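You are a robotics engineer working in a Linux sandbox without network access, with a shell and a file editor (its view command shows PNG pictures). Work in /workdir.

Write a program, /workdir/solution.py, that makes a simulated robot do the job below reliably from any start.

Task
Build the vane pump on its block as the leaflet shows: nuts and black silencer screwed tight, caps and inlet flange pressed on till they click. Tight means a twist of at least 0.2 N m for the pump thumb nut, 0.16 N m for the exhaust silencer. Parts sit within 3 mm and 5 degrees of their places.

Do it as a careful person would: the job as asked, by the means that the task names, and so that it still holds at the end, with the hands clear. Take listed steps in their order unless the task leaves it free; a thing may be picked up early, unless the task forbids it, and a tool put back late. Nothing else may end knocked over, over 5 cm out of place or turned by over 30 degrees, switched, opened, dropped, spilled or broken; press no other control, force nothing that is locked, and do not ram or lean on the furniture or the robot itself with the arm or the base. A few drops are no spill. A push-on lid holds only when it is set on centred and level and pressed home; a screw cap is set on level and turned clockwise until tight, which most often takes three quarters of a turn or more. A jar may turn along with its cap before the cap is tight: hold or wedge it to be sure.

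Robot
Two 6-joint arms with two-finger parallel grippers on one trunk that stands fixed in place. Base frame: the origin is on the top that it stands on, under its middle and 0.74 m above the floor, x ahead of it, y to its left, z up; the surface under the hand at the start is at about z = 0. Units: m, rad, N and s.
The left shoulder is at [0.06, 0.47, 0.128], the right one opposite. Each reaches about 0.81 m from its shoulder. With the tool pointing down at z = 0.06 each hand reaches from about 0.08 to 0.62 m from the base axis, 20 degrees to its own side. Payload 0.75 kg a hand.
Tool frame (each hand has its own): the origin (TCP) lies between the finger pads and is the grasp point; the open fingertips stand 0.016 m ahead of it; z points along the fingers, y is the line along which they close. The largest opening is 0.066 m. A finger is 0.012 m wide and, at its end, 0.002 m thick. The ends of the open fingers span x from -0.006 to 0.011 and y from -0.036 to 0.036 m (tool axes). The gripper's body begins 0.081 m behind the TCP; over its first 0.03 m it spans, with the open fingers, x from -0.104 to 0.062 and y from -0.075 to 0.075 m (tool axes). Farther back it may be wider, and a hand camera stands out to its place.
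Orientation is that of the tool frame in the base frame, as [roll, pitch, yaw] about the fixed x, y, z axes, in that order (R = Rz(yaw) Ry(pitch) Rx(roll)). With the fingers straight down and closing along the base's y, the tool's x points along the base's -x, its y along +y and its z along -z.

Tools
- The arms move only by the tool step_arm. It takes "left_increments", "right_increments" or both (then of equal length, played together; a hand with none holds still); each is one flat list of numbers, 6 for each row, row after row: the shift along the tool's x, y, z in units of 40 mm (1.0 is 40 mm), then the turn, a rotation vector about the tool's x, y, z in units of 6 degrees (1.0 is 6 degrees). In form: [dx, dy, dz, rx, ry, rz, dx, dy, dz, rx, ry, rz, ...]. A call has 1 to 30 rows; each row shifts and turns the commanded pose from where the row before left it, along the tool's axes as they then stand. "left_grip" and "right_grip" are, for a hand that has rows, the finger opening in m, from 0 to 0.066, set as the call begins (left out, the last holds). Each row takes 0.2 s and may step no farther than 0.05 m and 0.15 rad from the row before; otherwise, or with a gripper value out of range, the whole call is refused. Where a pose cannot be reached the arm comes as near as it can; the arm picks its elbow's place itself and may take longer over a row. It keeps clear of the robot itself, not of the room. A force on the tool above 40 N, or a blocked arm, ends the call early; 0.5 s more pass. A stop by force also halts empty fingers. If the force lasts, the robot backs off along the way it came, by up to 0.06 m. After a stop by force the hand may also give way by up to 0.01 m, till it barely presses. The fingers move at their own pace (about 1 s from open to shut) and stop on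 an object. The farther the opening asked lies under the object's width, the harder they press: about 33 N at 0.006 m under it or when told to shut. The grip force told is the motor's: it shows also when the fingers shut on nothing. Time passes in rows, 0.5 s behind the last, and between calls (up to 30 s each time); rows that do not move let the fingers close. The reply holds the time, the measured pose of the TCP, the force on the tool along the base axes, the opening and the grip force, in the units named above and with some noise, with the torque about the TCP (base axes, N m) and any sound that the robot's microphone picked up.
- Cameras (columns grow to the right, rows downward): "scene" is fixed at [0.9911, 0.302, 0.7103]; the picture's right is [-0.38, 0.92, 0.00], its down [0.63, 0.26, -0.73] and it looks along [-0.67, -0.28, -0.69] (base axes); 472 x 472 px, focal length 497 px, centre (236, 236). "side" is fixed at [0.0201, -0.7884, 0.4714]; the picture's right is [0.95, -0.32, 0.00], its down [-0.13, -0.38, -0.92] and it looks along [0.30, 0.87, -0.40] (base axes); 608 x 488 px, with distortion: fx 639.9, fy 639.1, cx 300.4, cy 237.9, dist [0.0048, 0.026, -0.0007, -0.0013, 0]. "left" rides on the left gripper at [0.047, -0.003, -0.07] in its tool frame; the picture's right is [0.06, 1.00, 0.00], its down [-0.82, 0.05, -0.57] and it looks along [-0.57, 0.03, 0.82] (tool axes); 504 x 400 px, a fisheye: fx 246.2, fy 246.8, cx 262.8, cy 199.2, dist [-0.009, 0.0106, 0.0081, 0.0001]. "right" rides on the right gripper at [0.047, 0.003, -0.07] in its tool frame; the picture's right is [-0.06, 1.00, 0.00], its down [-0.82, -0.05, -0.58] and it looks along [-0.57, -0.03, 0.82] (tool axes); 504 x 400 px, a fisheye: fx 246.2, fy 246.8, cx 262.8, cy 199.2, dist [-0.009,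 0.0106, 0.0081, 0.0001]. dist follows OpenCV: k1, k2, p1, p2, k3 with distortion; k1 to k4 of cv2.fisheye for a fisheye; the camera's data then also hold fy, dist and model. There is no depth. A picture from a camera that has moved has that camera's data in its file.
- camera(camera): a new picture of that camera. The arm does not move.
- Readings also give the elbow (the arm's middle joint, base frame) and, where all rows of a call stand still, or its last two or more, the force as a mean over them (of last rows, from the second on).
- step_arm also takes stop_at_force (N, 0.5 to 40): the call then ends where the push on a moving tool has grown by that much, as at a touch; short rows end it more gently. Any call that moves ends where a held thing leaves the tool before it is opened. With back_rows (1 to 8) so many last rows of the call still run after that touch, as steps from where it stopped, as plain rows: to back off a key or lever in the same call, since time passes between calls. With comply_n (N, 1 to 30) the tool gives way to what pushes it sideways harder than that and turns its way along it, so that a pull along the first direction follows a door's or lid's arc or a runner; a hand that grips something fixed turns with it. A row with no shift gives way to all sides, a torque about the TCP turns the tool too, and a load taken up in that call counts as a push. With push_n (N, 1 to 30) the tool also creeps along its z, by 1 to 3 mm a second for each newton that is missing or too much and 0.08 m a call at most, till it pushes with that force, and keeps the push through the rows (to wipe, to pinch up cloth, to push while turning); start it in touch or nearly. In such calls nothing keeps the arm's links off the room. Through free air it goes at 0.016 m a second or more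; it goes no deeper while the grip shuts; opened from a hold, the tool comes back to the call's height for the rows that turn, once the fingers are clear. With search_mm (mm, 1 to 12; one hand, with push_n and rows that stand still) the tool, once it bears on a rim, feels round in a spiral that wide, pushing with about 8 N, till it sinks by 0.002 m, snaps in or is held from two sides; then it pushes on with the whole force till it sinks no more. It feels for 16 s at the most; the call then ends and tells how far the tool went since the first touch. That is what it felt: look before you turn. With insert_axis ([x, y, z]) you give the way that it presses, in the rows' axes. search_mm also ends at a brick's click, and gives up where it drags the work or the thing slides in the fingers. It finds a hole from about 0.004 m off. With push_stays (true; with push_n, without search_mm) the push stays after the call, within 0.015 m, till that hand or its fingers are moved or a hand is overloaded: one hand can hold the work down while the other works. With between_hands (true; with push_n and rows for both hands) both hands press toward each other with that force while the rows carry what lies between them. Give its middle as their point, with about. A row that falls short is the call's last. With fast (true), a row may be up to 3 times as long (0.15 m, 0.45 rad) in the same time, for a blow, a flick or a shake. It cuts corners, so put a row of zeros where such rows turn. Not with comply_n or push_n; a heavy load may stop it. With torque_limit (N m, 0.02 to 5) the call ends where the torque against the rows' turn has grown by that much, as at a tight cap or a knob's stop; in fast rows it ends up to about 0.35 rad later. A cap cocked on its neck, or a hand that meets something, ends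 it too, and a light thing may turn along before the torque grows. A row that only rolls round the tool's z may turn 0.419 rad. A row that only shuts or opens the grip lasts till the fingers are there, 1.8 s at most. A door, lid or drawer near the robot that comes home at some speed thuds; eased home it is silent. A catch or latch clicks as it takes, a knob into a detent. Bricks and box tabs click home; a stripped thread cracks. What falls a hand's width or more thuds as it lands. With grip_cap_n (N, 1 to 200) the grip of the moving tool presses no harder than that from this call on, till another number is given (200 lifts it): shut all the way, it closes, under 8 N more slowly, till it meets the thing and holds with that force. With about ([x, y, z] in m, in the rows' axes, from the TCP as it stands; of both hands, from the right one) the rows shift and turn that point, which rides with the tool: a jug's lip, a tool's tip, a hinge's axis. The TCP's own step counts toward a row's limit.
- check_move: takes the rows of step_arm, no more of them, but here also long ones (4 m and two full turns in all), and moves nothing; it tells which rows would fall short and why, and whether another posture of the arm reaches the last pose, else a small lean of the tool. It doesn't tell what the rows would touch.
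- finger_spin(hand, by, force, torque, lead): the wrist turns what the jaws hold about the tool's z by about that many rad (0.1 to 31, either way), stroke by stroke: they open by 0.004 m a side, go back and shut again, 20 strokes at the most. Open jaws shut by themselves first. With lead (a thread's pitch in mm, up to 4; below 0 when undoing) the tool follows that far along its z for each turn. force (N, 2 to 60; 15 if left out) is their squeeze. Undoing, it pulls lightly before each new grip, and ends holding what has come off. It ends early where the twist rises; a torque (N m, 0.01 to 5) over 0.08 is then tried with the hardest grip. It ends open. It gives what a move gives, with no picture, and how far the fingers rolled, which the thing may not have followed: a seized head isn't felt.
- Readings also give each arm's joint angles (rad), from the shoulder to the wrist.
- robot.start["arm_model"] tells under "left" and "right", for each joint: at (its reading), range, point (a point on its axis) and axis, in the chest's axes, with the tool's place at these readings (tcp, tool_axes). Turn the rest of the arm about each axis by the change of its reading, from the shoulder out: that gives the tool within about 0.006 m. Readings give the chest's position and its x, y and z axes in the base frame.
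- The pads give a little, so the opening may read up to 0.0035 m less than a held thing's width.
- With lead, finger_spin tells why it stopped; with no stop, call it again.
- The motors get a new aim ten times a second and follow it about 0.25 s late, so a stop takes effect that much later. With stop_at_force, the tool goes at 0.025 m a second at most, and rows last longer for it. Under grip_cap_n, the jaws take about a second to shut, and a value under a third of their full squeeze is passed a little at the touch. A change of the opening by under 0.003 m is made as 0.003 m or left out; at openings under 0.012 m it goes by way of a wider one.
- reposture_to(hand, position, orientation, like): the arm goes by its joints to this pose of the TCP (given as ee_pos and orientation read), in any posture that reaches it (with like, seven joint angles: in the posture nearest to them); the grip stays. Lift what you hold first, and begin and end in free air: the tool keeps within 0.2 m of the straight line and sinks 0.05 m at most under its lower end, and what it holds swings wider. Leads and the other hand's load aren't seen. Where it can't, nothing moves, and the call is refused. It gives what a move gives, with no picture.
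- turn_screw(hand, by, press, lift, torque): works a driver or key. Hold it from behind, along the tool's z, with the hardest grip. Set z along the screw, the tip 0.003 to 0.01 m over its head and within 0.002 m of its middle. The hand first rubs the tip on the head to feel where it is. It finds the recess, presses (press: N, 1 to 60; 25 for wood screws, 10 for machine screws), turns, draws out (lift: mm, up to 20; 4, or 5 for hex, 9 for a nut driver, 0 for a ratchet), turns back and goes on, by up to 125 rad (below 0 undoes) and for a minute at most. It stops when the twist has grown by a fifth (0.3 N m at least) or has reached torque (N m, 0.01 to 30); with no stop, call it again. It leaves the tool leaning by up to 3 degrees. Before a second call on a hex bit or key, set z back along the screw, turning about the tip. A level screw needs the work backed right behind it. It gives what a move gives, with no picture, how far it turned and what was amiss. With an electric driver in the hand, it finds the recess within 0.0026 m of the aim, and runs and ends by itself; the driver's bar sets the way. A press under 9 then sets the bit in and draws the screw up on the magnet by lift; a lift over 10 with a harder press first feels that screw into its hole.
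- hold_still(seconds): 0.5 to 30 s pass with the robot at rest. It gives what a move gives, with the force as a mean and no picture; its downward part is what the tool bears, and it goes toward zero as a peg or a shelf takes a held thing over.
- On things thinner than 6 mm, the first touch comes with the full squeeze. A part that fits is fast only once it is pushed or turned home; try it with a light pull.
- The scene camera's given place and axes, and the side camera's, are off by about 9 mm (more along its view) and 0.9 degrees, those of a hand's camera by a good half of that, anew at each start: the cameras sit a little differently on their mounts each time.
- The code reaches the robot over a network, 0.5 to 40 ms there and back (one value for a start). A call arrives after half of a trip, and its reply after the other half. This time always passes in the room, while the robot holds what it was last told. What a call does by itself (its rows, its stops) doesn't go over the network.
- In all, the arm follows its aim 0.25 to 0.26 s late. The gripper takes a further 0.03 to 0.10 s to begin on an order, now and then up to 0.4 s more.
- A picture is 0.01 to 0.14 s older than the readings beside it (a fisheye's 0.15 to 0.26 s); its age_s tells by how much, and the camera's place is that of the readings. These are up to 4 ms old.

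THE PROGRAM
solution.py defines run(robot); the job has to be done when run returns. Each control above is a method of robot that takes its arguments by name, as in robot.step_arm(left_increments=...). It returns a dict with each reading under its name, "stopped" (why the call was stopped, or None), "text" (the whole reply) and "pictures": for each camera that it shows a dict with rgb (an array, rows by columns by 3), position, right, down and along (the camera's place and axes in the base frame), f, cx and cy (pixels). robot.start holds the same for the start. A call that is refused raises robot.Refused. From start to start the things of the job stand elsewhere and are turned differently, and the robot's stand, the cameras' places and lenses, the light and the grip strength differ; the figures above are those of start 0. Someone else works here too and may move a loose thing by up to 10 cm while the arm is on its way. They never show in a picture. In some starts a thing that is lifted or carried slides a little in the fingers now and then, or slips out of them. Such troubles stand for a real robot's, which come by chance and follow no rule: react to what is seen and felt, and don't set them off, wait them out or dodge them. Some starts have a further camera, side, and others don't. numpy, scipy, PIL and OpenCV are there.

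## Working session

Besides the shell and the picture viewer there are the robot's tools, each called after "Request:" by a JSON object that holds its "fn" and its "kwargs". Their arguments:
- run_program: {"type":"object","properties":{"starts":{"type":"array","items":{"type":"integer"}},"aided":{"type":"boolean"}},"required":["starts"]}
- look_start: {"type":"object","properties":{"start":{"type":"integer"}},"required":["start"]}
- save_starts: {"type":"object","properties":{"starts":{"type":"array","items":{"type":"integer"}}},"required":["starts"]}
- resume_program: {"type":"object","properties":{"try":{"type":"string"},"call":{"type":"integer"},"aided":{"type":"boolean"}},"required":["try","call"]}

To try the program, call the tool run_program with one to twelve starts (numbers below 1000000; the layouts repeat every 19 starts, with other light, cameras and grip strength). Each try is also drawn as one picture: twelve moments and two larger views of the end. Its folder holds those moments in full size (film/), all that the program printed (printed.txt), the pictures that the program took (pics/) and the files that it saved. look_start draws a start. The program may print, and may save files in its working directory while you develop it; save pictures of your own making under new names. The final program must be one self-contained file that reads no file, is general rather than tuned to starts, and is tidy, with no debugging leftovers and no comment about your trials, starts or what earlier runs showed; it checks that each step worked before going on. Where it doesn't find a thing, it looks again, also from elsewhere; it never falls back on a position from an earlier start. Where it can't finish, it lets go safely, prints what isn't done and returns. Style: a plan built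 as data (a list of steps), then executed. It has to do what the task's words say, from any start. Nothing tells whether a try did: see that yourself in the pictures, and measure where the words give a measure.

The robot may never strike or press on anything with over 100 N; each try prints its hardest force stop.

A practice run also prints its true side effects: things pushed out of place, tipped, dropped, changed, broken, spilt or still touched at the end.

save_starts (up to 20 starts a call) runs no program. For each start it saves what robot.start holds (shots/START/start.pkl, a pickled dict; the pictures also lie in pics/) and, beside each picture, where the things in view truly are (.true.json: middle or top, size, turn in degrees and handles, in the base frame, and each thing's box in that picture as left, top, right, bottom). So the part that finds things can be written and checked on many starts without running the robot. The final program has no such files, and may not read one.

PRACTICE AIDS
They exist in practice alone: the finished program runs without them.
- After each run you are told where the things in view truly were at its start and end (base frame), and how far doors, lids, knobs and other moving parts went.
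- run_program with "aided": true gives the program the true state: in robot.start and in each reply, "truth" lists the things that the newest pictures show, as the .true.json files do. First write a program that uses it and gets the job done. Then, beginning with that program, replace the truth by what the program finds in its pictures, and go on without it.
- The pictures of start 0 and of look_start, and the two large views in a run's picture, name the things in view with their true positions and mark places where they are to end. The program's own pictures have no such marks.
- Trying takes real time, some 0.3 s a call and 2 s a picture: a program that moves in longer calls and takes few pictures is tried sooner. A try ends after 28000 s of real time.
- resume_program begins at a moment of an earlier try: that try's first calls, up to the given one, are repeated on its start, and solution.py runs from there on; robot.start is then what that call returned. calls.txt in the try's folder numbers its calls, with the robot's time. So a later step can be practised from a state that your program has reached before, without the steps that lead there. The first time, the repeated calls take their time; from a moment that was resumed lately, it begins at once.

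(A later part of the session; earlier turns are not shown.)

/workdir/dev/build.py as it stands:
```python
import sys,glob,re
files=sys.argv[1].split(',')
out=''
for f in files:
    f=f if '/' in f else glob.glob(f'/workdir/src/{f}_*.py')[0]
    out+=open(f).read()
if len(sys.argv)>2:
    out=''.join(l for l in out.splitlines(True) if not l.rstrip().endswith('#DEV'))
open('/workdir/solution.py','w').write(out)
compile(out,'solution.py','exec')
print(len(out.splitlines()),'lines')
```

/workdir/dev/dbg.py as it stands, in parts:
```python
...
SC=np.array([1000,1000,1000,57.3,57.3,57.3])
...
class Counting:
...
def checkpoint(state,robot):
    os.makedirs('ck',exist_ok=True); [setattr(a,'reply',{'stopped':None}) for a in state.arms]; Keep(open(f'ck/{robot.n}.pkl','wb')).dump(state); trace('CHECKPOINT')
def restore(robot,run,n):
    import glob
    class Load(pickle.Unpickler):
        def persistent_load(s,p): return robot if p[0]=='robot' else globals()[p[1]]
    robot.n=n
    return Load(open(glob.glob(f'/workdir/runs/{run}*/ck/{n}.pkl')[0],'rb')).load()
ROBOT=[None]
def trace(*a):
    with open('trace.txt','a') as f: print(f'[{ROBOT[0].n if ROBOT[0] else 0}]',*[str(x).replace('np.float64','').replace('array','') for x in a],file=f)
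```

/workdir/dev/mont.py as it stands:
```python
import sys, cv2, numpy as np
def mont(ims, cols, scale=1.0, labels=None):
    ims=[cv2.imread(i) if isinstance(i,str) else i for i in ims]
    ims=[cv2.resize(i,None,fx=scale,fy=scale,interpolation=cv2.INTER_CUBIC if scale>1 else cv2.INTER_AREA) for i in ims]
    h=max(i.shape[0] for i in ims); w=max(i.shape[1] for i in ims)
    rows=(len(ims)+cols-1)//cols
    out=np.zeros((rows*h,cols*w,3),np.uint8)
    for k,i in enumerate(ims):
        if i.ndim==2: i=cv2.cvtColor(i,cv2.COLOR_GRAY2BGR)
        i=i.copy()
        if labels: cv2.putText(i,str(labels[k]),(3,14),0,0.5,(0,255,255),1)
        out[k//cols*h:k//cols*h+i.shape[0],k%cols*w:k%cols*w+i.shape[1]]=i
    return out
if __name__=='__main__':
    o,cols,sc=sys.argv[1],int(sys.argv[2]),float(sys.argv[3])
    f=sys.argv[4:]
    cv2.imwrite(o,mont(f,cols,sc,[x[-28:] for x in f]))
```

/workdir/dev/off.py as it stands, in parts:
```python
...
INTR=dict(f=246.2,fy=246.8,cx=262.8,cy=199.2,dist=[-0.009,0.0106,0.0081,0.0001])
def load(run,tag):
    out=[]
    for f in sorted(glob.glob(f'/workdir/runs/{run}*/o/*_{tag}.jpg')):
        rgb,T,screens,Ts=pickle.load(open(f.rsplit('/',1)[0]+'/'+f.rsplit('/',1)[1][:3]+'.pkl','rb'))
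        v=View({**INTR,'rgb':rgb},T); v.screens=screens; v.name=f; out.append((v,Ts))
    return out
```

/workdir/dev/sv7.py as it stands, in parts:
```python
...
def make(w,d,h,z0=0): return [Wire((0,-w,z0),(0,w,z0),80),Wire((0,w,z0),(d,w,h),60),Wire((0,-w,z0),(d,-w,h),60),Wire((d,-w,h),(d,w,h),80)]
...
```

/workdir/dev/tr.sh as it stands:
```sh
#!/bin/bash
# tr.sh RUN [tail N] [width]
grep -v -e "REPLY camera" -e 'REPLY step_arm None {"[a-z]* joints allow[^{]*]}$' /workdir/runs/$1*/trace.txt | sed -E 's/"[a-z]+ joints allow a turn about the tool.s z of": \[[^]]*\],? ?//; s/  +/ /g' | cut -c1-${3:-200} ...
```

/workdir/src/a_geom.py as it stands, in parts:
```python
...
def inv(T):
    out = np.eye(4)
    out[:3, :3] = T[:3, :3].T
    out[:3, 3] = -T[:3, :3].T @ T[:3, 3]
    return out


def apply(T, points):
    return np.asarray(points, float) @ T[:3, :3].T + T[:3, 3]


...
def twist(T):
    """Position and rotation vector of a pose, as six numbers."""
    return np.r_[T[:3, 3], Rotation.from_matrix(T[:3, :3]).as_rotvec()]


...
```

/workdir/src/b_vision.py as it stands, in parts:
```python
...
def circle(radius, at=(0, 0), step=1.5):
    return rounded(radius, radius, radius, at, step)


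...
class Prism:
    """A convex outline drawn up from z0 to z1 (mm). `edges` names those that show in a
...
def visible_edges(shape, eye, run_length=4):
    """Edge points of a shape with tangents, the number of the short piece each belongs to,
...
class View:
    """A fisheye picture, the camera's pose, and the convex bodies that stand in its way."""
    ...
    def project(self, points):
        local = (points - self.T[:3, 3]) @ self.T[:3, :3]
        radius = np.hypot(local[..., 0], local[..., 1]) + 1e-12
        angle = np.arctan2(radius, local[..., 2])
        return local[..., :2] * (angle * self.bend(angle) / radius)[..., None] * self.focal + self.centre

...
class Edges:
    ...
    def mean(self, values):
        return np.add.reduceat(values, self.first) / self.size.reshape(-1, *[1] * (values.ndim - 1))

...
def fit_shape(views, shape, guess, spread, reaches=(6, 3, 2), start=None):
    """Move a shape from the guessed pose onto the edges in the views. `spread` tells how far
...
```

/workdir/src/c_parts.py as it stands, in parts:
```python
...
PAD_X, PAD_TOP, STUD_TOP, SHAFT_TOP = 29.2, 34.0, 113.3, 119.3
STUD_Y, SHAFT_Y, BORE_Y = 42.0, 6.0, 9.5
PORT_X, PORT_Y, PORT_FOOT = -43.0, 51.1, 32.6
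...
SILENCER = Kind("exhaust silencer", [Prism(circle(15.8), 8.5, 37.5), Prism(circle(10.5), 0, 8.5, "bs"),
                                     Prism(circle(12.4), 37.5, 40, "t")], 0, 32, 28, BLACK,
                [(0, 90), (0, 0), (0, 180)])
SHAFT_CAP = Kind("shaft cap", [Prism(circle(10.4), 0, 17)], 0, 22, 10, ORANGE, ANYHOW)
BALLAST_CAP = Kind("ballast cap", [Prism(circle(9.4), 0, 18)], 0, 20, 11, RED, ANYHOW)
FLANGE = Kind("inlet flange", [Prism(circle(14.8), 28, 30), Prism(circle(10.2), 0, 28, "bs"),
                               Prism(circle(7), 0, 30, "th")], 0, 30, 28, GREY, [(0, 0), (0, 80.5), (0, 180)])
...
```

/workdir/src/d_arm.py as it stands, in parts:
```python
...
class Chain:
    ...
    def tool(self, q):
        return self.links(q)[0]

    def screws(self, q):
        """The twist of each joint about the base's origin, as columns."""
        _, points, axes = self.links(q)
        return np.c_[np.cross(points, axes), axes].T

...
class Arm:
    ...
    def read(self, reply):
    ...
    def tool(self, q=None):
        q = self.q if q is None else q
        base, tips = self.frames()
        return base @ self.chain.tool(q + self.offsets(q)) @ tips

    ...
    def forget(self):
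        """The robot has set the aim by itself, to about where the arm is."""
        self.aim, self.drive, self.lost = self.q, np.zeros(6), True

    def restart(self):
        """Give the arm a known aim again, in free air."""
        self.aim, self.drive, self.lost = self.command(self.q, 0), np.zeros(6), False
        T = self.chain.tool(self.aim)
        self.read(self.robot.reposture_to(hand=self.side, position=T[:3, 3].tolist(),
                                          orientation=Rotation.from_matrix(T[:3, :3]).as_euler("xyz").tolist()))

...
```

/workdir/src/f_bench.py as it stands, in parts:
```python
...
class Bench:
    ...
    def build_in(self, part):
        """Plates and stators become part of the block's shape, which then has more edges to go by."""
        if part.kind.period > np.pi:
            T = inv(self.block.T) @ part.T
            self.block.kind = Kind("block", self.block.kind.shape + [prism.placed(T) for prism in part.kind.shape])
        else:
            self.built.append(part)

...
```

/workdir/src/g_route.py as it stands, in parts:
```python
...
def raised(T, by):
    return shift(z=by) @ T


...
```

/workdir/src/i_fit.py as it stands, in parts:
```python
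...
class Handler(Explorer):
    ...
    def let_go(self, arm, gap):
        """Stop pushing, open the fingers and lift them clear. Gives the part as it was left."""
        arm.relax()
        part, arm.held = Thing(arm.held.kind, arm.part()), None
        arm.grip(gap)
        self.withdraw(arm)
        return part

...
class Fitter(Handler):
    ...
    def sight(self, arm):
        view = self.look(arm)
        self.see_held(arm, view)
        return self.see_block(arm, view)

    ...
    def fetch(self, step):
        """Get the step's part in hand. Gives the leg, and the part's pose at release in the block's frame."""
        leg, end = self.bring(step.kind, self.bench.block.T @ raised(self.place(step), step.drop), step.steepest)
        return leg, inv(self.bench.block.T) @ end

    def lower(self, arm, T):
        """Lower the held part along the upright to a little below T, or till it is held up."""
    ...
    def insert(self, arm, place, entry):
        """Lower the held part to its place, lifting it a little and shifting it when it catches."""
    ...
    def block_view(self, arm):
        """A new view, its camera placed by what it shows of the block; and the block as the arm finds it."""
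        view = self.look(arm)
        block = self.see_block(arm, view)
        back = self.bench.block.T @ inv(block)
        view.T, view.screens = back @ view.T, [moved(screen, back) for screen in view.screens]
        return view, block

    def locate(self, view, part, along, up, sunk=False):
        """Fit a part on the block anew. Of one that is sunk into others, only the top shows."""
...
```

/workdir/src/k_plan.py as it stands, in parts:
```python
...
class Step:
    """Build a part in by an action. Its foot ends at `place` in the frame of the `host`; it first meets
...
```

```bash
cd /workdir && ls runs/031_start0 runs/031_start0/film start0 start0/pics; cat shots/100/pics/000_scene.true.json 2>/dev/null | python3 -c "
import json,sys
d=json.load(sys.stdin)
for t in (d if isinstance(d,list) else d.get('things',d)): print(t)
" | cut -c1-330 | head -30
```

```text
runs/031_start0:
calls.txt
ck
film
film.png
o
pics
printed.txt
replies.txt
solution.py
trace.txt

runs/031_start0/film:
00_759s.png
01_842s.png
02_935s.png
03_984s.png
04_1092s.png
05_1213s.png
06_1354s.png
07_1503s.png
08_1666s.png
09_1755s.png
10_1945s.png
11_2130s.png

start0:
pics

start0/pics:
000_left.json
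000_left.png
000_right.json
000_right.png
000_scene.json
000_scene.png
000_side.json
000_side.pngTraceback (most recent call last):
  File "<string>", line 3, in <module>
    d=json.load(sys.stdin)
    return loads(fp.read(),
        cls=cls, object_hook=object_hook,
        parse_float=parse_float, parse_int=parse_int,
        parse_constant=parse_constant, object_pairs_hook=object_pairs_hook, **kw)
    return _default_decoder.decode(s)
           ~~~~~~~~~~~~~~~~~~~~~~~^^^
    obj, end = self.raw_decode(s, idx=_w(s, 0).end())
               ~~~~~~~~~~~~~~~^^^^^^^^^^^^^^^^^^^^^^^
    raise JSONDecodeError("Expecting value", s, err.value) from None
json.decoder.JSONDecodeError: Expecting value: line 1 column 1 (char 0)
```

View /workdir/start0/pics/000_scene.png

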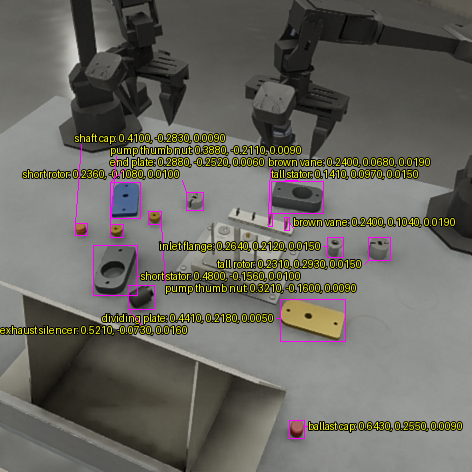

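```bash
cd /workdir && ls -la v | head -60; ls shots/100 shots/100/* | head -20
```

```text
total 2928
drwxr-xr-x 2 agent agent    4096 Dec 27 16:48 .
drwxr-xr-x 9 agent agent    4096 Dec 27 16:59 ..
-rw-r--r-- 1 agent agent  910921 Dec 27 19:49 a.png
-rw-r--r-- 1 agent agent 2075059 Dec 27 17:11 b.pngls: cannot access 'shots/100': No such file or directory
ls: cannot access 'shots/100/*': No such file or directory
```

```bash
cd /workdir && ls shots | head -30; ls pics | head; ls runs/002_start6 runs/002_start6/pics | head -40; ls runs/018_start100 runs/018_start100/pics | head -50; cat dev/off.py dev/so.py
```

```text
0
1
10
11
12
13
14
15
16
17
18
2
3
4
5
6
7
8
9
runs/002_start6:
pics

runs/002_start6/pics:
000_left.json
000_left.png
000_right.json
000_right.png
000_scene.json
000_scene.png
000_side.json
000_side.png
runs/018_start100:
calls.txt
film
film.png
pics
printed.txt
solution.py
survey.pkl

runs/018_start100/pics:
000_left.json
000_left.png
000_right.json
000_right.png
000_scene.json
000_scene.png
000_side.json
000_side.png
008_left.json
008_left.png
010_left.json
010_left.png
013_left.json
013_left.png
015_left.json
015_left.png
018_left.json
018_left.png
020_left.json
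020_left.png
023_left.json
023_left.png
025_left.json
025_left.png
028_left.json
028_left.png
032_right.json
032_right.png
034_right.json
034_right.png
037_right.json
037_right.png
039_right.json
039_right.png
042_right.json
042_right.png
044_right.json
044_right.png
047_right.json
047_right.png
import glob
for f in sorted(glob.glob('/workdir/src/[a-y]_*.py'))+['/workdir/dev/tools.py']: exec(open(f).read())
SC=np.array([1000,1000,1000,57.3,57.3,57.3])
INTR=dict(f=246.2,fy=246.8,cx=262.8,cy=199.2,dist=[-0.009,0.0106,0.0081,0.0001])
def load(run,tag):
    out=[]
    for f in sorted(glob.glob(f'/workdir/runs/{run}*/o/*_{tag}.jpg')):
        rgb,T,screens,Ts=pickle.load(open(f.rsplit('/',1)[0]+'/'+f.rsplit('/',1)[1][:3]+'.pkl','rb'))
        v=View({**INTR,'rgb':rgb},T); v.screens=screens; v.name=f; out.append((v,Ts))
    return out
import cv2,sys,glob
sys.path.insert(0,'/workdir/dev')
from mont import mont
run,sel,cols,sc=sys.argv[1],sys.argv[2],int(sys.argv[3]),float(sys.argv[4])
run=glob.glob(f'/workdir/runs/{run}*')[0]
idx=eval(f'list(range(1000))[{sel}]') if ':' in sel else eval(f'[{sel}]')
crop=eval(sys.argv[5]) if len(sys.argv)>5 else None
fs=[f for i in idx for f in glob.glob(f'{run}/o/{i:03d}_*.jpg')]
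ims=[cv2.imread(f) for f in fs]
if crop: ims=[i[2*crop[1]:2*crop[3],2*crop[0]:2*crop[2]] for i in ims]
cv2.imwrite('/workdir/v/a.png',mont([i.copy() for i in ims],cols,sc,[f.split('/')[-1][:-4] for f in fs]))
```

```bash
cd /workdir && python3 -c "
import cv2,numpy as np
a=cv2.imread('runs/018_start100/pics/013_left.png'); b=cv2.imread('runs/018_start100/pics/037_right.png')
im=np.hstack([a[0:200,60:460],b[0:200,60:460]]); cv2.imwrite('v/a.png',cv2.resize(im,None,fx=2.4,fy=2.4,interpolation=cv2.INTER_CUBIC))"; ls shots/0 shots/0/pics; python3 -c "
import json
d=json.load(open('/workdir/shots/0/pics/000_scene.true.json'))
for t in (d if isinstance(d,list) else d.get('things',d)): print(str(t)[:260])"
```

```text
shots/0:
pics
start.pkl

shots/0/pics:
000_left.json
000_left.png
000_left.true.json
000_right.json
000_right.png
000_right.true.json
000_scene.json
000_scene.png
000_scene.true.json
000_side.json
000_side.png
000_side.true.json
{'name': 'tall rotor', 'centre': [0.231, 0.293, 0.015], 'size': [0.036, 0.036, 0.03], 'yaw': -158.0, 'tilt': 0, 'foot_top_z': [0.0, 0.03], 'box': [368, 237, 390, 260]}
{'name': 'tall stator', 'centre': [0.141, 0.097, 0.015], 'size': [0.108, 0.056, 0.03], 'yaw': -82.0, 'tilt': 0, 'foot_top_z': [0.0, 0.03], 'box': [271, 181, 323, 213]}
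{'name': 'dividing plate', 'centre': [0.441, 0.218, 0.005], 'size': [0.108, 0.056, 0.01], 'yaw': 93.0, 'tilt': 0, 'foot_top_z': [0.0, 0.01], 'box': [280, 299, 345, 341]}
{'name': 'short rotor', 'centre': [0.236, -0.108, 0.01], 'size': [0.036, 0.036, 0.02], 'yaw': -94.0, 'tilt': 0, 'foot_top_z': [0.0, 0.02], 'box': [186, 192, 203, 210]}
{'name': 'short stator', 'centre': [0.48, -0.156, 0.01], 'size': [0.108, 0.056, 0.02], 'yaw': -164.0, 'tilt': 0, 'foot_top_z': [0.0, 0.02], 'box': [93, 245, 137, 295]}
{'name': 'end plate', 'centre': [0.288, -0.252, 0.006], 'size': [0.108, 0.056, 0.012], 'yaw': 28.0, 'tilt': 0, 'foot_top_z': [0.0, 0.012], 'box': [110, 182, 140, 218]}
{'name': 'brown vane', 'centre': [0.24, 0.104, 0.019], 'size': [0.004, 0.013, 0.029], 'yaw': -90.0, 'tilt': 0, 'foot_top_z': [0.004, 0.033], 'box': [284, 217, 289, 230]}
{'name': 'brown vane', 'centre': [0.24, 0.068, 0.019], 'size': [0.004, 0.013, 0.029], 'yaw': -90.0, 'tilt': 0, 'foot_top_z': [0.004, 0.033], 'box': [268, 213, 272, 226]}
{'name': 'black vane', 'centre': [0.24, 0.032, 0.014], 'size': [0.004, 0.013, 0.019], 'yaw': -90.0, 'tilt': 0, 'foot_top_z': [0.004, 0.023]}
{'name': 'black vane', 'centre': [0.24, -0.004, 0.014], 'size': [0.004, 0.013, 0.019], 'yaw': -90.0, 'tilt': 0, 'foot_top_z': [0.004, 0.023]}
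{'name': 'pump thumb nut', 'centre': [0.388, -0.211, 0.009], 'size': [0.026, 0.026, 0.018], 'yaw': -166.0, 'tilt': 0, 'foot_top_z': [0.0, 0.018], 'box': [110, 224, 123, 237]}
{'name': 'pump thumb nut', 'centre': [0.321, -0.16, 0.009], 'size': [0.026, 0.026, 0.018], 'yaw': -79.0, 'tilt': 0, 'foot_top_z': [0.0, 0.018], 'box': [148, 211, 161, 224]}
{'name': 'shaft cap', 'centre': [0.41, -0.283, 0.009], 'size': [0.022, 0.022, 0.017], 'yaw': -96.0, 'tilt': 0, 'foot_top_z': [0.0, 0.017], 'box': [75, 223, 87, 235]}
{'name': 'inlet flange', 'centre': [0.264, 0.212, 0.015], 'size': [0.03, 0.03, 0.03], 'yaw': 2.0, 'tilt': 0, 'foot_top_z': [0.0, 0.03], 'box': [327, 237, 343, 257]}
{'name': 'ballast cap', 'centre': [0.643, 0.255, 0.009], 'size': [0.02, 0.02, 0.018], 'yaw': 42.0, 'tilt': 0, 'foot_top_z': [0.0, 0.018], 'box': [289, 420, 304, 438]}
{'name': 'exhaust silencer', 'centre': [0.521, -0.073, 0.016], 'size': [0.032, 0.032, 0.04], 'yaw': 153.0, 'tilt': 90, 'foot_top_z': [0.0, 0.032], 'box': [128, 285, 154, 309]}
```

View /workdir/v/a.png

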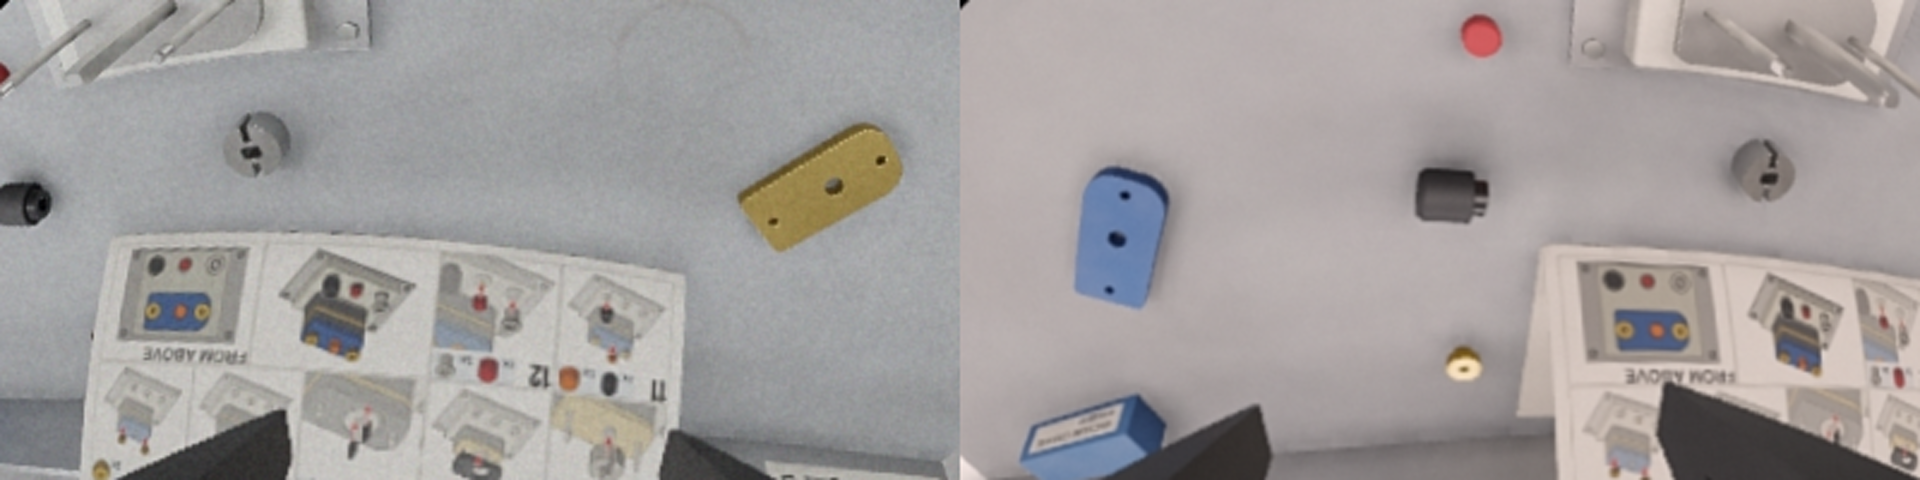

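```bash
cd /workdir && cat > dev/y3.py <<'EOF'

def run(robot):
    robot=ROBOT[0]=Counting(robot); F=restore(robot,'031_start0',1106)
    def tau(arm):
        S=arm.chain.screws(arm.q); p=arm.chain.tool(arm.q)[:3,3]
        return S.T@np.r_[arm.force,arm.torque+np.cross(p,arm.force)]
    for s in [Step(None,SHAFT_CAP,(PAD_X,SHAFT_Y,106),SHAFT_TOP,drop=8,steepest=10),Step(None,BALLAST_CAP,(PORT_X,0,PORT_FOOT),42.8,drop=5,steepest=10),Step(None,FLANGE,(PORT_X,PORT_Y,PORT_FOOT),42.8,drop=5,steepest=10)]:
        trace('=====',s.kind.name)
        leg,place=F.fetch(s); arm=leg.arm; checkpoint(F,robot)
        block=F.insert(arm,place,s.entry)
        trace('K',np.round((arm.aim-arm.q)*1000,1),np.round(tau(arm),3),arm.q)
        F.lower(arm,raised(block@place,-s.drop))
        trace('K',np.round((arm.aim-arm.q)*1000,1),np.round(tau(arm),3),arm.q)
        trace('before',twist(inv(F.sight(arm))@arm.part())*SC,arm.force,arm.torque)
        for n in (10,20,30):
            down=(arm.chain.tool(arm.aim)[:3,:3].T@[0,0,-1]).tolist()
            arm.read(robot.step_arm(**{arm.side+'_increments':[0.0]*60},push_n=n,insert_axis=down)); arm.forget()
            trace('pushed',n,twist(inv(F.sight(arm))@arm.part())*SC,arm.force,arm.torque,arm.gap)
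            if 'click' in arm.reply['text']: break
        part=F.let_go(arm,leg.give.gap); arm.restart()
        part.T=F.bench.block.T@F.place(s)
        F.locate(F.block_view(arm)[0],part,0.0005,0.003); F.bench.build_in(part); checkpoint(F,robot)
EOF
python3 dev/build.py a,b,c,d,e,f,g,h,i,j,k,dev/dbg.py,dev/y3.py; tail -3 runs/031_start0/calls.txt
```

```text
1856 lines
1104 2128.1 s step_arm
1105 2130.2 s step_arm
1106 2130.2 s camera
```

Request:
{"fn": "resume_program", "kwargs": {"try": "031_start0", "call": 1106, "aided": true}}

```text
start 0: the program crashed; ended at 2415 s after 151 calls; force stops 14, the hardest at 59 N; side effects: vane inlet is still touched; picture: runs/032_start0/film.png
truly, at the start (base frame, m): tall rotor middle [0.231, 0.293, 0.015], turned -158.0 degrees; tall stator middle [0.141, 0.097, 0.015], turned -82.0 degrees; dividing plate middle [0.441, 0.218, 0.005], turned 93.0 degrees; short rotor middle [0.236, -0.108, 0.01], turned -94.0 degrees; short stator middle [0.48, -0.156, 0.01], turned -164.0 degrees; end plate middle [0.288, -0.252, 0.006], turned 28.0 degrees; brown vane middle [0.24, 0.104, 0.019], turned -90.0 degrees; brown vane middle [0.24, 0.068, 0.019], turned -90.0 degrees; black vane middle [0.24, 0.032, 0.014], turned -90.0 degrees; black vane middle [0.24, -0.004, 0.014], turned -90.0 degrees; pump thumb nut middle [0.388, -0.211, 0.009], turned -166.0 degrees; pump thumb nut middle [0.321, -0.16, 0.009], turned -79.0 degrees; shaft cap middle [0.41, -0.283, 0.009], turned -96.0 degrees; inlet flange middle [0.264, 0.212, 0.015], turned 2.0 degrees; ballast cap middle [0.643, 0.255, 0.009], turned 42.0 degrees; exhaust silencer middle [0.521, -0.073, 0.016], turned 153.0 degrees
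truly, at the end (base frame, m): tall stator middle [0.39, 0.05, 0.049], turned -90.0 degrees; dividing plate middle [0.39, 0.05, 0.069], turned -90.0 degrees; short stator middle [0.391, 0.05, 0.084], turned -90.0 degrees; end plate middle [0.39, 0.05, 0.1], turned -90.0 degrees; pump thumb nut middle [0.39, 0.092, 0.115], turned 56.0 degrees; pump thumb nut middle [0.39, 0.008, 0.115], turned -158.0 degrees; shaft cap middle [0.39, 0.056, 0.118], turned -74.0 degrees; inlet flange middle [0.318, 0.101, 0.047], turned 17.0 degrees; ballast cap middle [0.318, 0.05, 0.041], turned -62.0 degrees; exhaust silencer middle [0.27, 0.035, 0.016], turned -177.0 degrees; pump leaflet middle [0.682, 0.012, 0.133], turned -90.0 degrees
Traceback (most recent call last):
  File "solution.py", line 1852, in run
    trace('pushed',n,twist(inv(F.sight(arm))@arm.part())*SC,arm.force,arm.torque,arm.gap)
                               ~~~~~~~^^^^^
  File "solution.py", line 1564, in sight
    self.see_held(arm, view)
    ~~~~~~~~~~~~~^^^^^^^^^^^
  File "solution.py", line 1480, in see_held
    arm.check_grip()
    ~~~~~~~~~~~~~~^^
  File "solution.py", line 795, in check_grip
    raise Trouble(f"the {self.held.kind.name} isn't between the fingers")
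<run_path>.Trouble: the inlet flange isn't between the fingers
```

```bash
cd /workdir; dev/tr.sh 032 200 200 | grep -v -e "] block " -e "] settle" ; grep push_n runs/032_start0/replies.txt | cut -c1-700
```

```text
[1106] ===== shaft cap
[1106] route shaft cap ['right 0/0 (0.1,0.1) [ 0.2 -0.06]', 'left 0/0 (0.1,0.2) [0.39 0.06]']
[1111] refit shaft cap 0.87 1.0 [-0.02 -0.49 1.28 0.01 -0.04 -0. ] 1
[1113] refit shaft cap 0.77 0.98 [ 0.71 0.87 1.15 0.04 -0.03 -0. ] 2
[1120] held 20.6 9.9 0.76 0.6 [ 0.79 -1.72 1.73 -0.12 -0.09 -0. ] 3
[1122] held 20.6 9.7 0.74 0.6 [ 0. 0.01 0.02 0.03 -0.06 -0. ] 4
[1128] route shaft cap ['left 0/0 (0.1,0.2) [0.39 0.06]']
[1135] refit shaft cap 0.85 1.0 [ 0.32 -0.73 1.63 -0.01 0.02 -0. ] 5
[1137] refit shaft cap 0.78 1.0 [-0.14 0.02 0.51 -0.08 -0.04 -0. ] 6
[1144] held 20.6 11.1 0.79 0.63 [-0.72 -1.34 1.67 0.09 -0.1 -0. ] 7
[1144] CHECKPOINT
[1146] held 20.6 12.3 0.88 0.63 [ 0.04 -0.03 -0.22 -0.01 -0.09 -0. ] 8
[1148] held 20.6 12.2 0.87 0.63 [ 0.08 -0.02 -0.14 -0.06 -0.08 0. ] 10
[1150] lower 114 [ 0.08 -0.7 1.84] [ 19.9 -22.8 6.9]
[1151] lower 108 [0.37 0.35 2.88] [ 4.1 -5.8 7.8]
[1152] held 20.6 12.5 0.9 0.64 [ 0.01 -0.02 -0.02 -0.01 -0.03 0. ] 12
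[1152] INSERTED [ 0.33 -0.11 -2.86 -0.33 -0.29 0.37]
[1152] K [ 0.7 -3.1 -14.7 4.4 4.4 2.2] [ 0.22 -3.65 -3.22 -0.04 -0.92 0.02] [ 0.89 0.68 0.87 0. 1.62 -0.61]
[1153] REPLY step_arm None {'heard': 'snap'}
[1153] lower 102 [-0.32 0.44 6.88] [ 3.3 -3.5 18.9]
[1153] K [-0.3 9.6 -3.4 5.1 -9.2 -3. ] [-0.22 -9.57 -6.08 -0.03 -0.43 0.03] [ 0.89 0.68 0.88 0. 1.62 -0.61]
[1154] held 20.6 12.5 0.89 0.64 [ 0.02 -0.02 -0.01 -0. -0.04 0. ] 14
[1154] before [ 29.14 6.41 108.55 -0.13 -0.21 15.22] [ 3.3 -3.5 18.9] [0.3 0.29 0.03]
[1156] held 20.6 12.8 0.91 0.64 [ 0.08 0.04 -0.03 0.02 -0.05 0. ] 16
[1156] pushed 10 [ 29.2 6.47 108.54 -0.23 -0.2 15.02] [ 5.4 -7.5 21.6] [ 0.37 0.35 -0.01] 0.0206
[1158] held 20.6 12.8 0.92 0.63 [ 0.04 0.03 -0.08 0.01 0.03 -0. ] 18
[1158] pushed 20 [ 29.26 6.21 108.37 -0.96 -0.47 14.96] [ 4.6 -5.2 27.6] [ 0.55 0.4 -0.03] 0.0206
[1159] REPLY step_arm stopped in row 9 (left hand): the force on the tool passed its limit at 40 N (the readings are from after the stop); the commanded pose is now the measured one {'stopped in row 9
[1160] held 20.4 11.3 0.81 0.67 [ 2.19 0.16 -6.28 0.14 0.18 -0.01] 20
[1160] pushed 30 [ 29.39 6.03 108.18 -1.81 -0.69 14.81] [-0.3 1.6 -1.7] [ 0.3 0.36 -0.03] 0.0204
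[1161] REPLY step_arm None {'heard': 'pop'}
[1166] locate shaft cap 0.62 0.98 11 [ 28.98 6.54 109.1 0.01 -0. 0. ] 23
[1166] CHECKPOINT
[1166] ===== ballast cap
[1166] route ballast cap ['left 30/30 (0.5,0.4) [0.12 0.16]', 'left 0/0 (0.0,0.3) [0.32 0.05]']
[1172] refit ballast cap 0.94 1.0 [-0.81 -0.08 0.89 -0. -0. -0. ] 24
[1174] refit ballast cap 0.98 1.0 [-0.05 0.34 0.3 -0.01 0. 0. ] 25
[1181] held 18.6 8.7 0.97 0.85 [ 0.67 0.46 0.27 -0.05 -0. -0.03] 26
[1184] held 18.4 5.8 0.97 0.6 [-1.43 0.02 2.34 0.01 -0. 0. ] 27
[1190] route ballast cap ['left 0/0 (0.0,0.3) [0.32 0.05]']
[1194] refit ballast cap 0.79 0.99 [ 0.34 -0.53 1.18 0.08 0.02 -0. ] 28
[1196] refit ballast cap 0.77 0.99 [ 0.22 0.07 0.74 0.16 0.04 -0. ] 29
[1203] held 18.7 10.0 0.83 0.58 [-0.49 0.19 1.7 0.08 -0.21 -0. ] 30
[1203] CHECKPOINT
[1206] held 18.7 10.2 0.85 0.58 [ 0.01 0.01 -0.04 0.01 -0.15 0. ] 31
[1209] held 18.7 10.5 0.88 0.58 [-0.04 -0. 0.01 -0.01 -0.14 -0. ] 33
[1211] lower 40 [-0.35 -0.11 -0.2 ] [ 2.6 -4.7 6.6]
[1212] lower 33 [0.15 0.08 0.65] [ 3.3 -5.9 8.4]
[1213] held 18.7 7.2 0.9 0.4 [ 0.09 -0.01 -0.06 0.04 -0.04 0. ] 35
[1213] INSERTED [ 0.3 -0.5 -5.07 -0.04 -0.28 -0.1 ]
[1213] K [ 5.4 -3.5 7.5 -4.1 -9.2 11.3] [ 0.17 -4.23 -3.93 0.1 -0.91 0.03] [1. 0.57 1.31 0.02 1.29 1.06]
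[1214] REPLY step_arm None {'heard': 'snap'}
[1214] lower 28 [-0.23 0.07 4.62] [ 1.8 -3.5 15.3]
[1214] K [ 3.6 4.3 7.9 0.8 -14.1 8. ] [ 0.23 -7.47 -5.09 0.15 -0.36 -0.05] [1. 0.57 1.32 0.01 1.28 1.06]
[1215] held 18.7 6.9 0.87 0.4 [ 0.04 0.02 -0.12 0. -0.04 -0. ] 37
[1215] before [ -43.18 -0.02 31.46 0.01 -0.36 -105.14] [ 1.8 -3.5 15.3] [ 0.25 0.22 -0.05]
[1217] held 18.7 7.2 0.89 0.4 [ 0.14 0. -0.08 -0. -0.06 -0. ] 39
[1217] pushed 10 [ -43.26 0.09 31.45 0.31 -0.49 -105.13] [ 3.7 -5.1 14.9] [ 0.34 0.34 -0.01] 0.0187
[1219] held 18.7 7.2 0.9 0.4 [-0.03 -0.04 -0.14 -0.01 -0.04 -0. ] 41
[1219] pushed 20 [ -43.12 -0.09 31.32 0.33 -1.06 -105.09] [ 1.6 -1.4 23.6] [ 0.45 0.43 -0.01] 0.0187
[1220] REPLY step_arm stopped in row 10 (left hand): the force on the tool passed its limit at 46 N (the readings are from after the stop); the commanded pose is now the measured one {'stopped in row 
[1221] held 18.7 9.8 0.82 0.58 [ 1.45 -0.04 -5.87 -0.02 -0.01 -0. ] 43
[1221] pushed 30 [ -42.94 -0.06 31.42 0.41 -2.01 -105.23] [ 4. -6.7 1.2] [0.34 0.26 0.01] 0.0187
[1227] locate ballast cap 0.89 0.99 15 [-43.19 -0.06 31.33 0. -0.03 0. ] 46
[1227] CHECKPOINT
[1227] ===== inlet flange
[1227] route inlet flange ['left 0/0 (0.0,0.0) [0.32 0.1 ]']
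[1232] refit inlet flange 0.58 0.97 [-0.06 -1.61 -0.96 0.04 0.01 0. ] 47
[1234] refit inlet flange 0.49 0.98 [ 0.04 1.23 1.72 0.03 -0.02 0. ] 48
[1240] held 29.0 16.2 0.57 0.83 [-0.39 -0.15 0.37 -0.36 1.2 -0. ] 49
[1240] CHECKPOINT
[1242] held 29.0 16.7 0.61 0.82 [ 1.02 0.17 -0.97 0.16 -0.36 0. ] 50
[1245] held 29.0 13.6 0.5 0.82 [-0.02 0.22 -0.01 0.14 -0.13 0.01] 52
[1247] lower 41 [-0.18 -0.35 -1.03] [ 2.2 -3.6 5.8]
[1248] lower 33 [ 0.34 -0.84 2.08] [ 5.4 -8.9 14.4]
[1249] held 29.0 12.0 0.44 0.81 [ 0.26 -0.21 0.12 -0.06 0.3 -0. ] 54
[1249] INSERTED [-0.54 -0.49 -3.72 0.39 0.11 0.05]
[1249] K [ -1.4 -1.1 9.3 2.6 -12.6 -3.1] [ 0.36 -6.6 -6.71 0.18 -1.56 0. ] [0.95 0.41 1.52 0. 1.22 0.23]
[1250] REPLY step_arm None {'heard': 'snap'}
[1250] lower 27 [-0.29 -0.32 5.68] [ 2.4 -4.4 19.9]
[1250] K [ -3.5 5.6 11.3 6.2 -21.8 -4.6] [ 0.3 -8.73 -6.54 0.11 -0.43 -0.02] [0.95 0.41 1.54 0. 1.21 0.23]
[1251] held 29.0 11.8 0.51 0.69 [-0.43 -0.12 0.13 -0.03 0.12 -0.01] 56
[1251] before [-43.01 50.43 31.94 0.14 0. 15. ] [ 2.4 -4.4 19.9] [ 0.45 0.31 -0.02]
[1253] held 29.0 12.3 0.53 0.69 [-0.22 0.34 0.11 0.09 0.01 0.01] 58
[1253] pushed 10 [-42.62 50.56 31.38 0.04 0.06 14.99] [-2.6 2.5 17.3] [ 0.43 0.22 -0.04] 0.029
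[1255] held 28.8 13.4 0.57 0.71 [ 1.65 0.1 -3.19 0.02 -0.09 0.01] 60
[1255] pushed 20 [-41.92 50.05 30.67 -0.91 -0.4 14.85] [-1.3 3.1 23.6] [ 0.45 0.36 -0.01] 0.0288
1155 step_arm {'push_n': 10, 'insert_axis': [-0.017467710432827376, 0.022061576981987453, 0.9996040045504534]} stops so far: 12, the hardest at 59 N
1157 step_arm {'push_n': 20, 'insert_axis': [-0.02099845653403397, 0.018587483109320818, 0.9996067078080504]} stops so far: 12, the hardest at 59 N
1159 step_arm {'push_n': 30, 'insert_axis': [-0.008999878500492182, 0.012591810793701055, 0.9998802170699809]} stops so far: 13, the hardest at 59 N | stopped in row 9 (left hand): the force on the tool passed its limit at 40 N (the readings are from after the stop); the commanded pose is now the measured one
1216 step_arm {'push_n': 10, 'insert_axis': [-0.025534653395918917, -0.01780168331597078, 0.999515423366277]} stops so far: 13, the hardest at 59 N
1218 step_arm {'push_n': 20, 'insert_axis': [-0.023997696066354247, -0.019585758049352447, 0.9995201391993755]} stops so far: 13, the hardest at 59 N
1220 step_arm {'push_n': 30, 'insert_axis': [-0.01899885685396728, -0.012590047933725399, 0.999740233326272]} stops so far: 14, the hardest at 59 N | stopped in row 10 (left hand): the force on the tool passed its limit at 46 N (the readings are from after the stop); the commanded pose is now the measured one
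1252 step_arm {'push_n': 10, 'insert_axis': [-0.0015700464265912554, 0.008329486942819415, 0.9999640766555006]} stops so far: 14, the hardest at 59 N
1254 step_arm {'push_n': 20, 'insert_axis': [-0.006999942833473565, 0.003592557841841755, 0.9999690466851866]} stops so far: 14, the hardest at 59 N
1256 step_arm {'push_n': 30, 'insert_axis': [0.010999778168008888, 0.006592206985092852, 0.9999177704628119]} stops so far: 14, the hardest at 59 N
```

View /workdir/runs/032_start0/film.png

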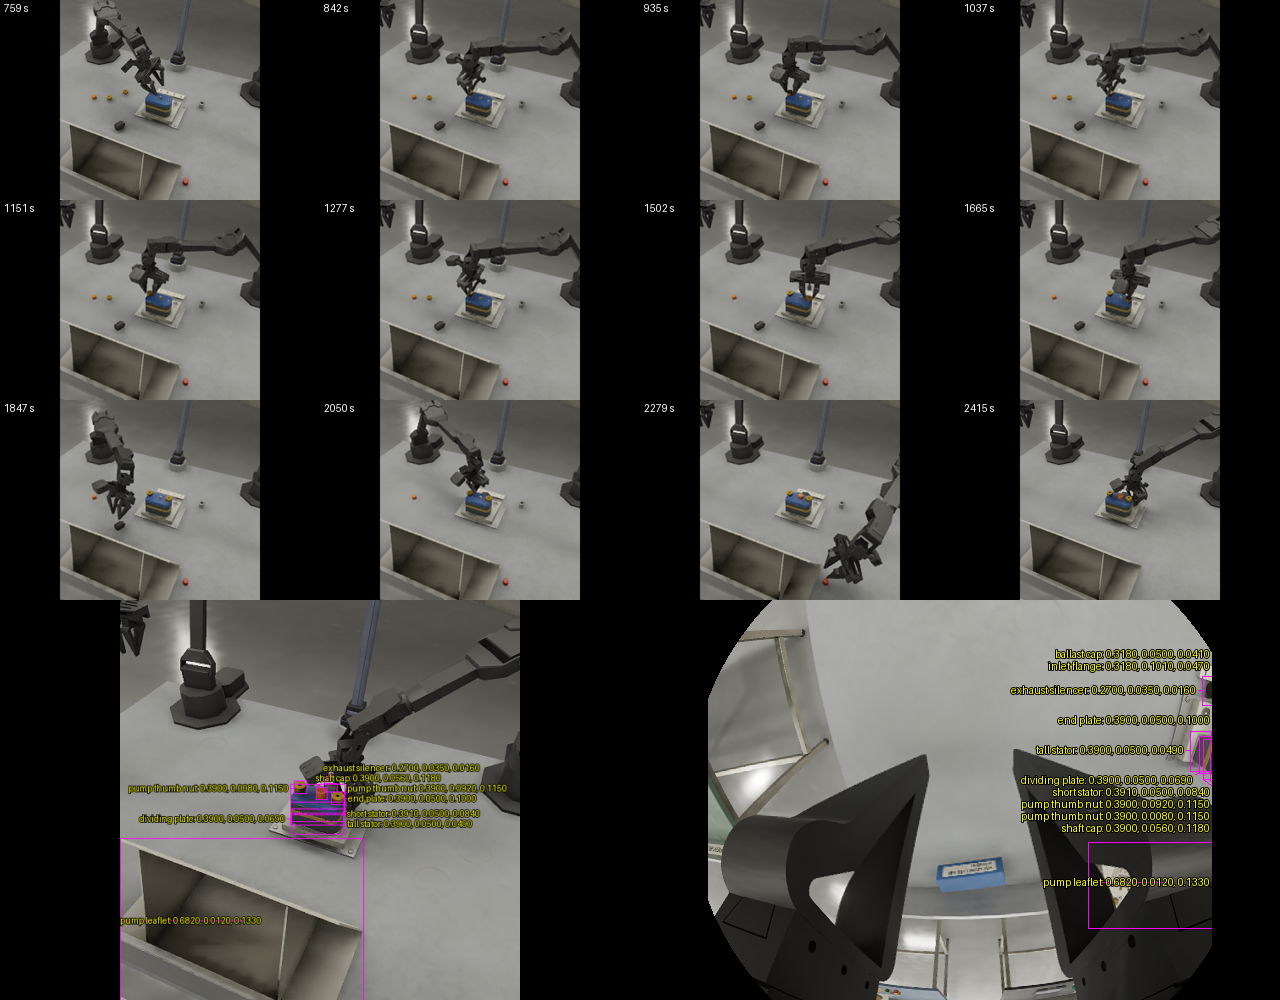

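```bash
cd /workdir && python3 - <<'EOF'
import pickle,cv2,numpy as np,glob
exec(open('dev/off.py').read())
ims=[]
for run,n,kind in [('032',48,FLANGE),('032',49,FLANGE),('032',52,FLANGE),('031',66,SILENCER),('031',74,SILENCER),('031',89,SILENCER)]:
    rgb,T,scr,Ts=pickle.load(open(glob.glob(f'runs/{run}*/o/{n:03d}.pkl')[0],'rb'))
    v=View({**INTR,'rgb':rgb},T); c=v.project(apply(Ts[0],kind.solid.middle)).astype(int); r=62; s=3
    im=cv2.resize(rgb[:,:,::-1],None,fx=s,fy=s,interpolation=cv2.INTER_CUBIC); raw=im.copy()
    pts,tg,piece,w,seen=visible_edges(kind.shape,apply(inv(Ts[0]),T[:3,3]))
    for u in (v.project(apply(Ts[0],pts[seen]))+0.5)*s-0.5: cv2.circle(im,(int(u[0]*16),int(u[1]*16)),12,(0,0,255),-1,cv2.LINE_AA,4)
    cut=lambda i:i[(c[1]-r)*s:(c[1]+r)*s,(c[0]-r)*s:(c[0]+r)*s]
    g=lambda i:(255*(i/255.)**(0.6 if kind is SILENCER else 1)).astype(np.uint8)
    ims.append(np.vstack([g(cut(raw)),g(cut(im))]))
cv2.imwrite('v/a.png',cv2.resize(np.hstack(ims),None,fx=0.85,fy=0.85))
EOF
```

```text
(no output)
```

View /workdir/v/a.png

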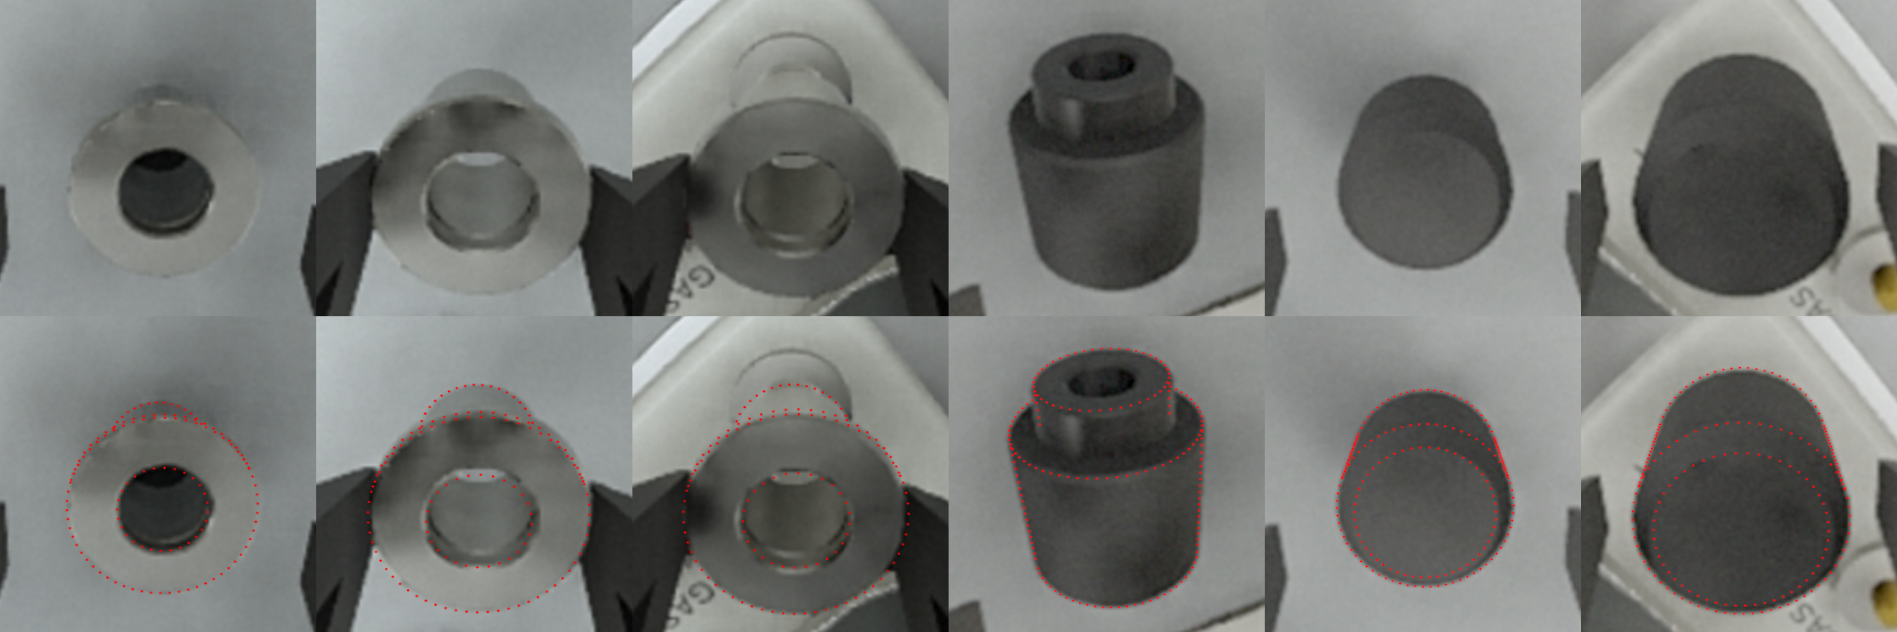

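```bash
cd /workdir && cat > dev/sh1.py <<'EOF'
import pickle,glob
exec(open('dev/off.py').read())
def views(run,ns):
    out=[]
    for n in ns:
        rgb,T,scr,Ts=pickle.load(open(glob.glob(f'runs/{run}*/o/{n:03d}.pkl')[0],'rb'))
        v=View({**INTR,'rgb':rgb},T); v.screens=scr; out.append((v,Ts[0]))
    return out
def tune(vs,make,p,steps):
    def val(p):
        fs=[fit_shape([v],make(*p),T,[0.0015,0.0015,0.001,0.01,0.01,0.001],(3,2,2)) for v,T in vs]
        return np.mean([f.score for f in fs]),np.mean([f.support for f in fs])
    p=list(p); print('start',p,val(p))
    for r in range(2):
        for i,s in enumerate(steps):
            c=[p[:i]+[round(p[i]+k*s/(r+1),2)]+p[i+1:] for k in (-3,-2,-1,0,1,2,3)]
            v=[val(x) for x in c]; p=c[int(np.argmax([a[0] for a in v]))]; print(i,np.round([a[0] for a in v],2),p,flush=True)
tune(views('032',[47,48,49,50,52,56,58]),lambda R,z,b,t,h:[Prism(circle(R),z,30),Prism(circle(t),0,z,'bs'),Prism(circle(b),0,30,'th')],[14.8,26,7.5,10.2,0],[0.2,1,0.25,0.3])
tune(views('031',[65,66,67,69,70,71,73,74,75,78,85,89]),lambda R,z0,z1,t,f,b:[Prism(circle(R),z0,z1),Prism(circle(f),0,z0,'bs'),Prism(circle(t),z1,40,'t'),Prism(circle(b),0,8,'bh')],[15.8,8.5,37.5,12.4,10.5,5],[0.2,0.5,0.7,0.5,0.25,0.3])
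EOF
time python3 dev/sh1.py
```

```text
start [14.8, 26, 7.5, 10.2, 0] (np.float64(0.5850426945503193), np.float64(16.424362725140288))
0 [0.55 0.59 0.6  0.59 0.59 0.55 0.5 ] [14.6, 26, 7.5, 10.2, 0]
1 [0.57 0.58 0.59 0.6  0.61 0.6  0.65] [14.6, 29.0, 7.5, 10.2, 0]
2 [0.54 0.61 0.64 0.65 0.62 0.59 0.51] [14.6, 29.0, 7.5, 10.2, 0]
3 [0.63 0.64 0.64 0.65 0.64 0.61 0.6 ] [14.6, 29.0, 7.5, 10.2, 0]
0 [0.62 0.63 0.64 0.65 0.64 0.64 0.64] [14.6, 29.0, 7.5, 10.2, 0]
1 [0.6  0.6  0.62 0.65 0.57 0.53 0.48] [14.6, 29.0, 7.5, 10.2, 0]
2 [0.63 0.64 0.65 0.65 0.64 0.62 0.6 ] [14.6, 29.0, 7.38, 10.2, 0]
3 [0.64 0.65 0.65 0.65 0.65 0.64 0.63] [14.6, 29.0, 7.38, 10.2, 0]
start [15.8, 8.5, 37.5, 12.4, 10.5, 5] (np.float64(0.6346957957723717), np.float64(26.709168085790306))
0 [0.56 0.6  0.63 0.63 0.62 0.57 0.53] [15.8, 8.5, 37.5, 12.4, 10.5, 5]
1 [0.58 0.6  0.61 0.63 0.64 0.63 0.61] [15.8, 9.0, 37.5, 12.4, 10.5, 5]
2 [0.67 0.68 0.67 0.64 0.6  0.56 0.55] [15.8, 9.0, 36.1, 12.4, 10.5, 5]
3 [0.63 0.63 0.62 0.68 0.75 0.66 0.61] [15.8, 9.0, 36.1, 12.9, 10.5, 5]
4 [0.72 0.74 0.74 0.75 0.74 0.74 0.72] [15.8, 9.0, 36.1, 12.9, 10.5, 5]
5 [0.75 0.74 0.74 0.75 0.75 0.74 0.74] [15.8, 9.0, 36.1, 12.9, 10.5, 5.3]
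0 [0.66 0.7  0.73 0.75 0.75 0.74 0.72] [15.9, 9.0, 36.1, 12.9, 10.5, 5.3]
1 [0.74 0.74 0.75 0.75 0.74 0.73 0.72] [15.9, 9.0, 36.1, 12.9, 10.5, 5.3]
2 [0.71 0.73 0.75 0.75 0.72 0.69 0.66] [15.9, 9.0, 35.75, 12.9, 10.5, 5.3]
3 [0.62 0.66 0.72 0.75 0.72 0.67 0.63] [15.9, 9.0, 35.75, 12.9, 10.5, 5.3]
4 [0.74 0.74 0.75 0.75 0.75 0.75 0.75] [15.9, 9.0, 35.75, 12.9, 10.88, 5.3]
5 [0.74 0.75 0.75 0.75 0.75 0.74 0.74] [15.9, 9.0, 35.75, 12.9, 10.88, 5.15]
real	0m14.000s
user	0m14.086s
sys	0m0.060s
```

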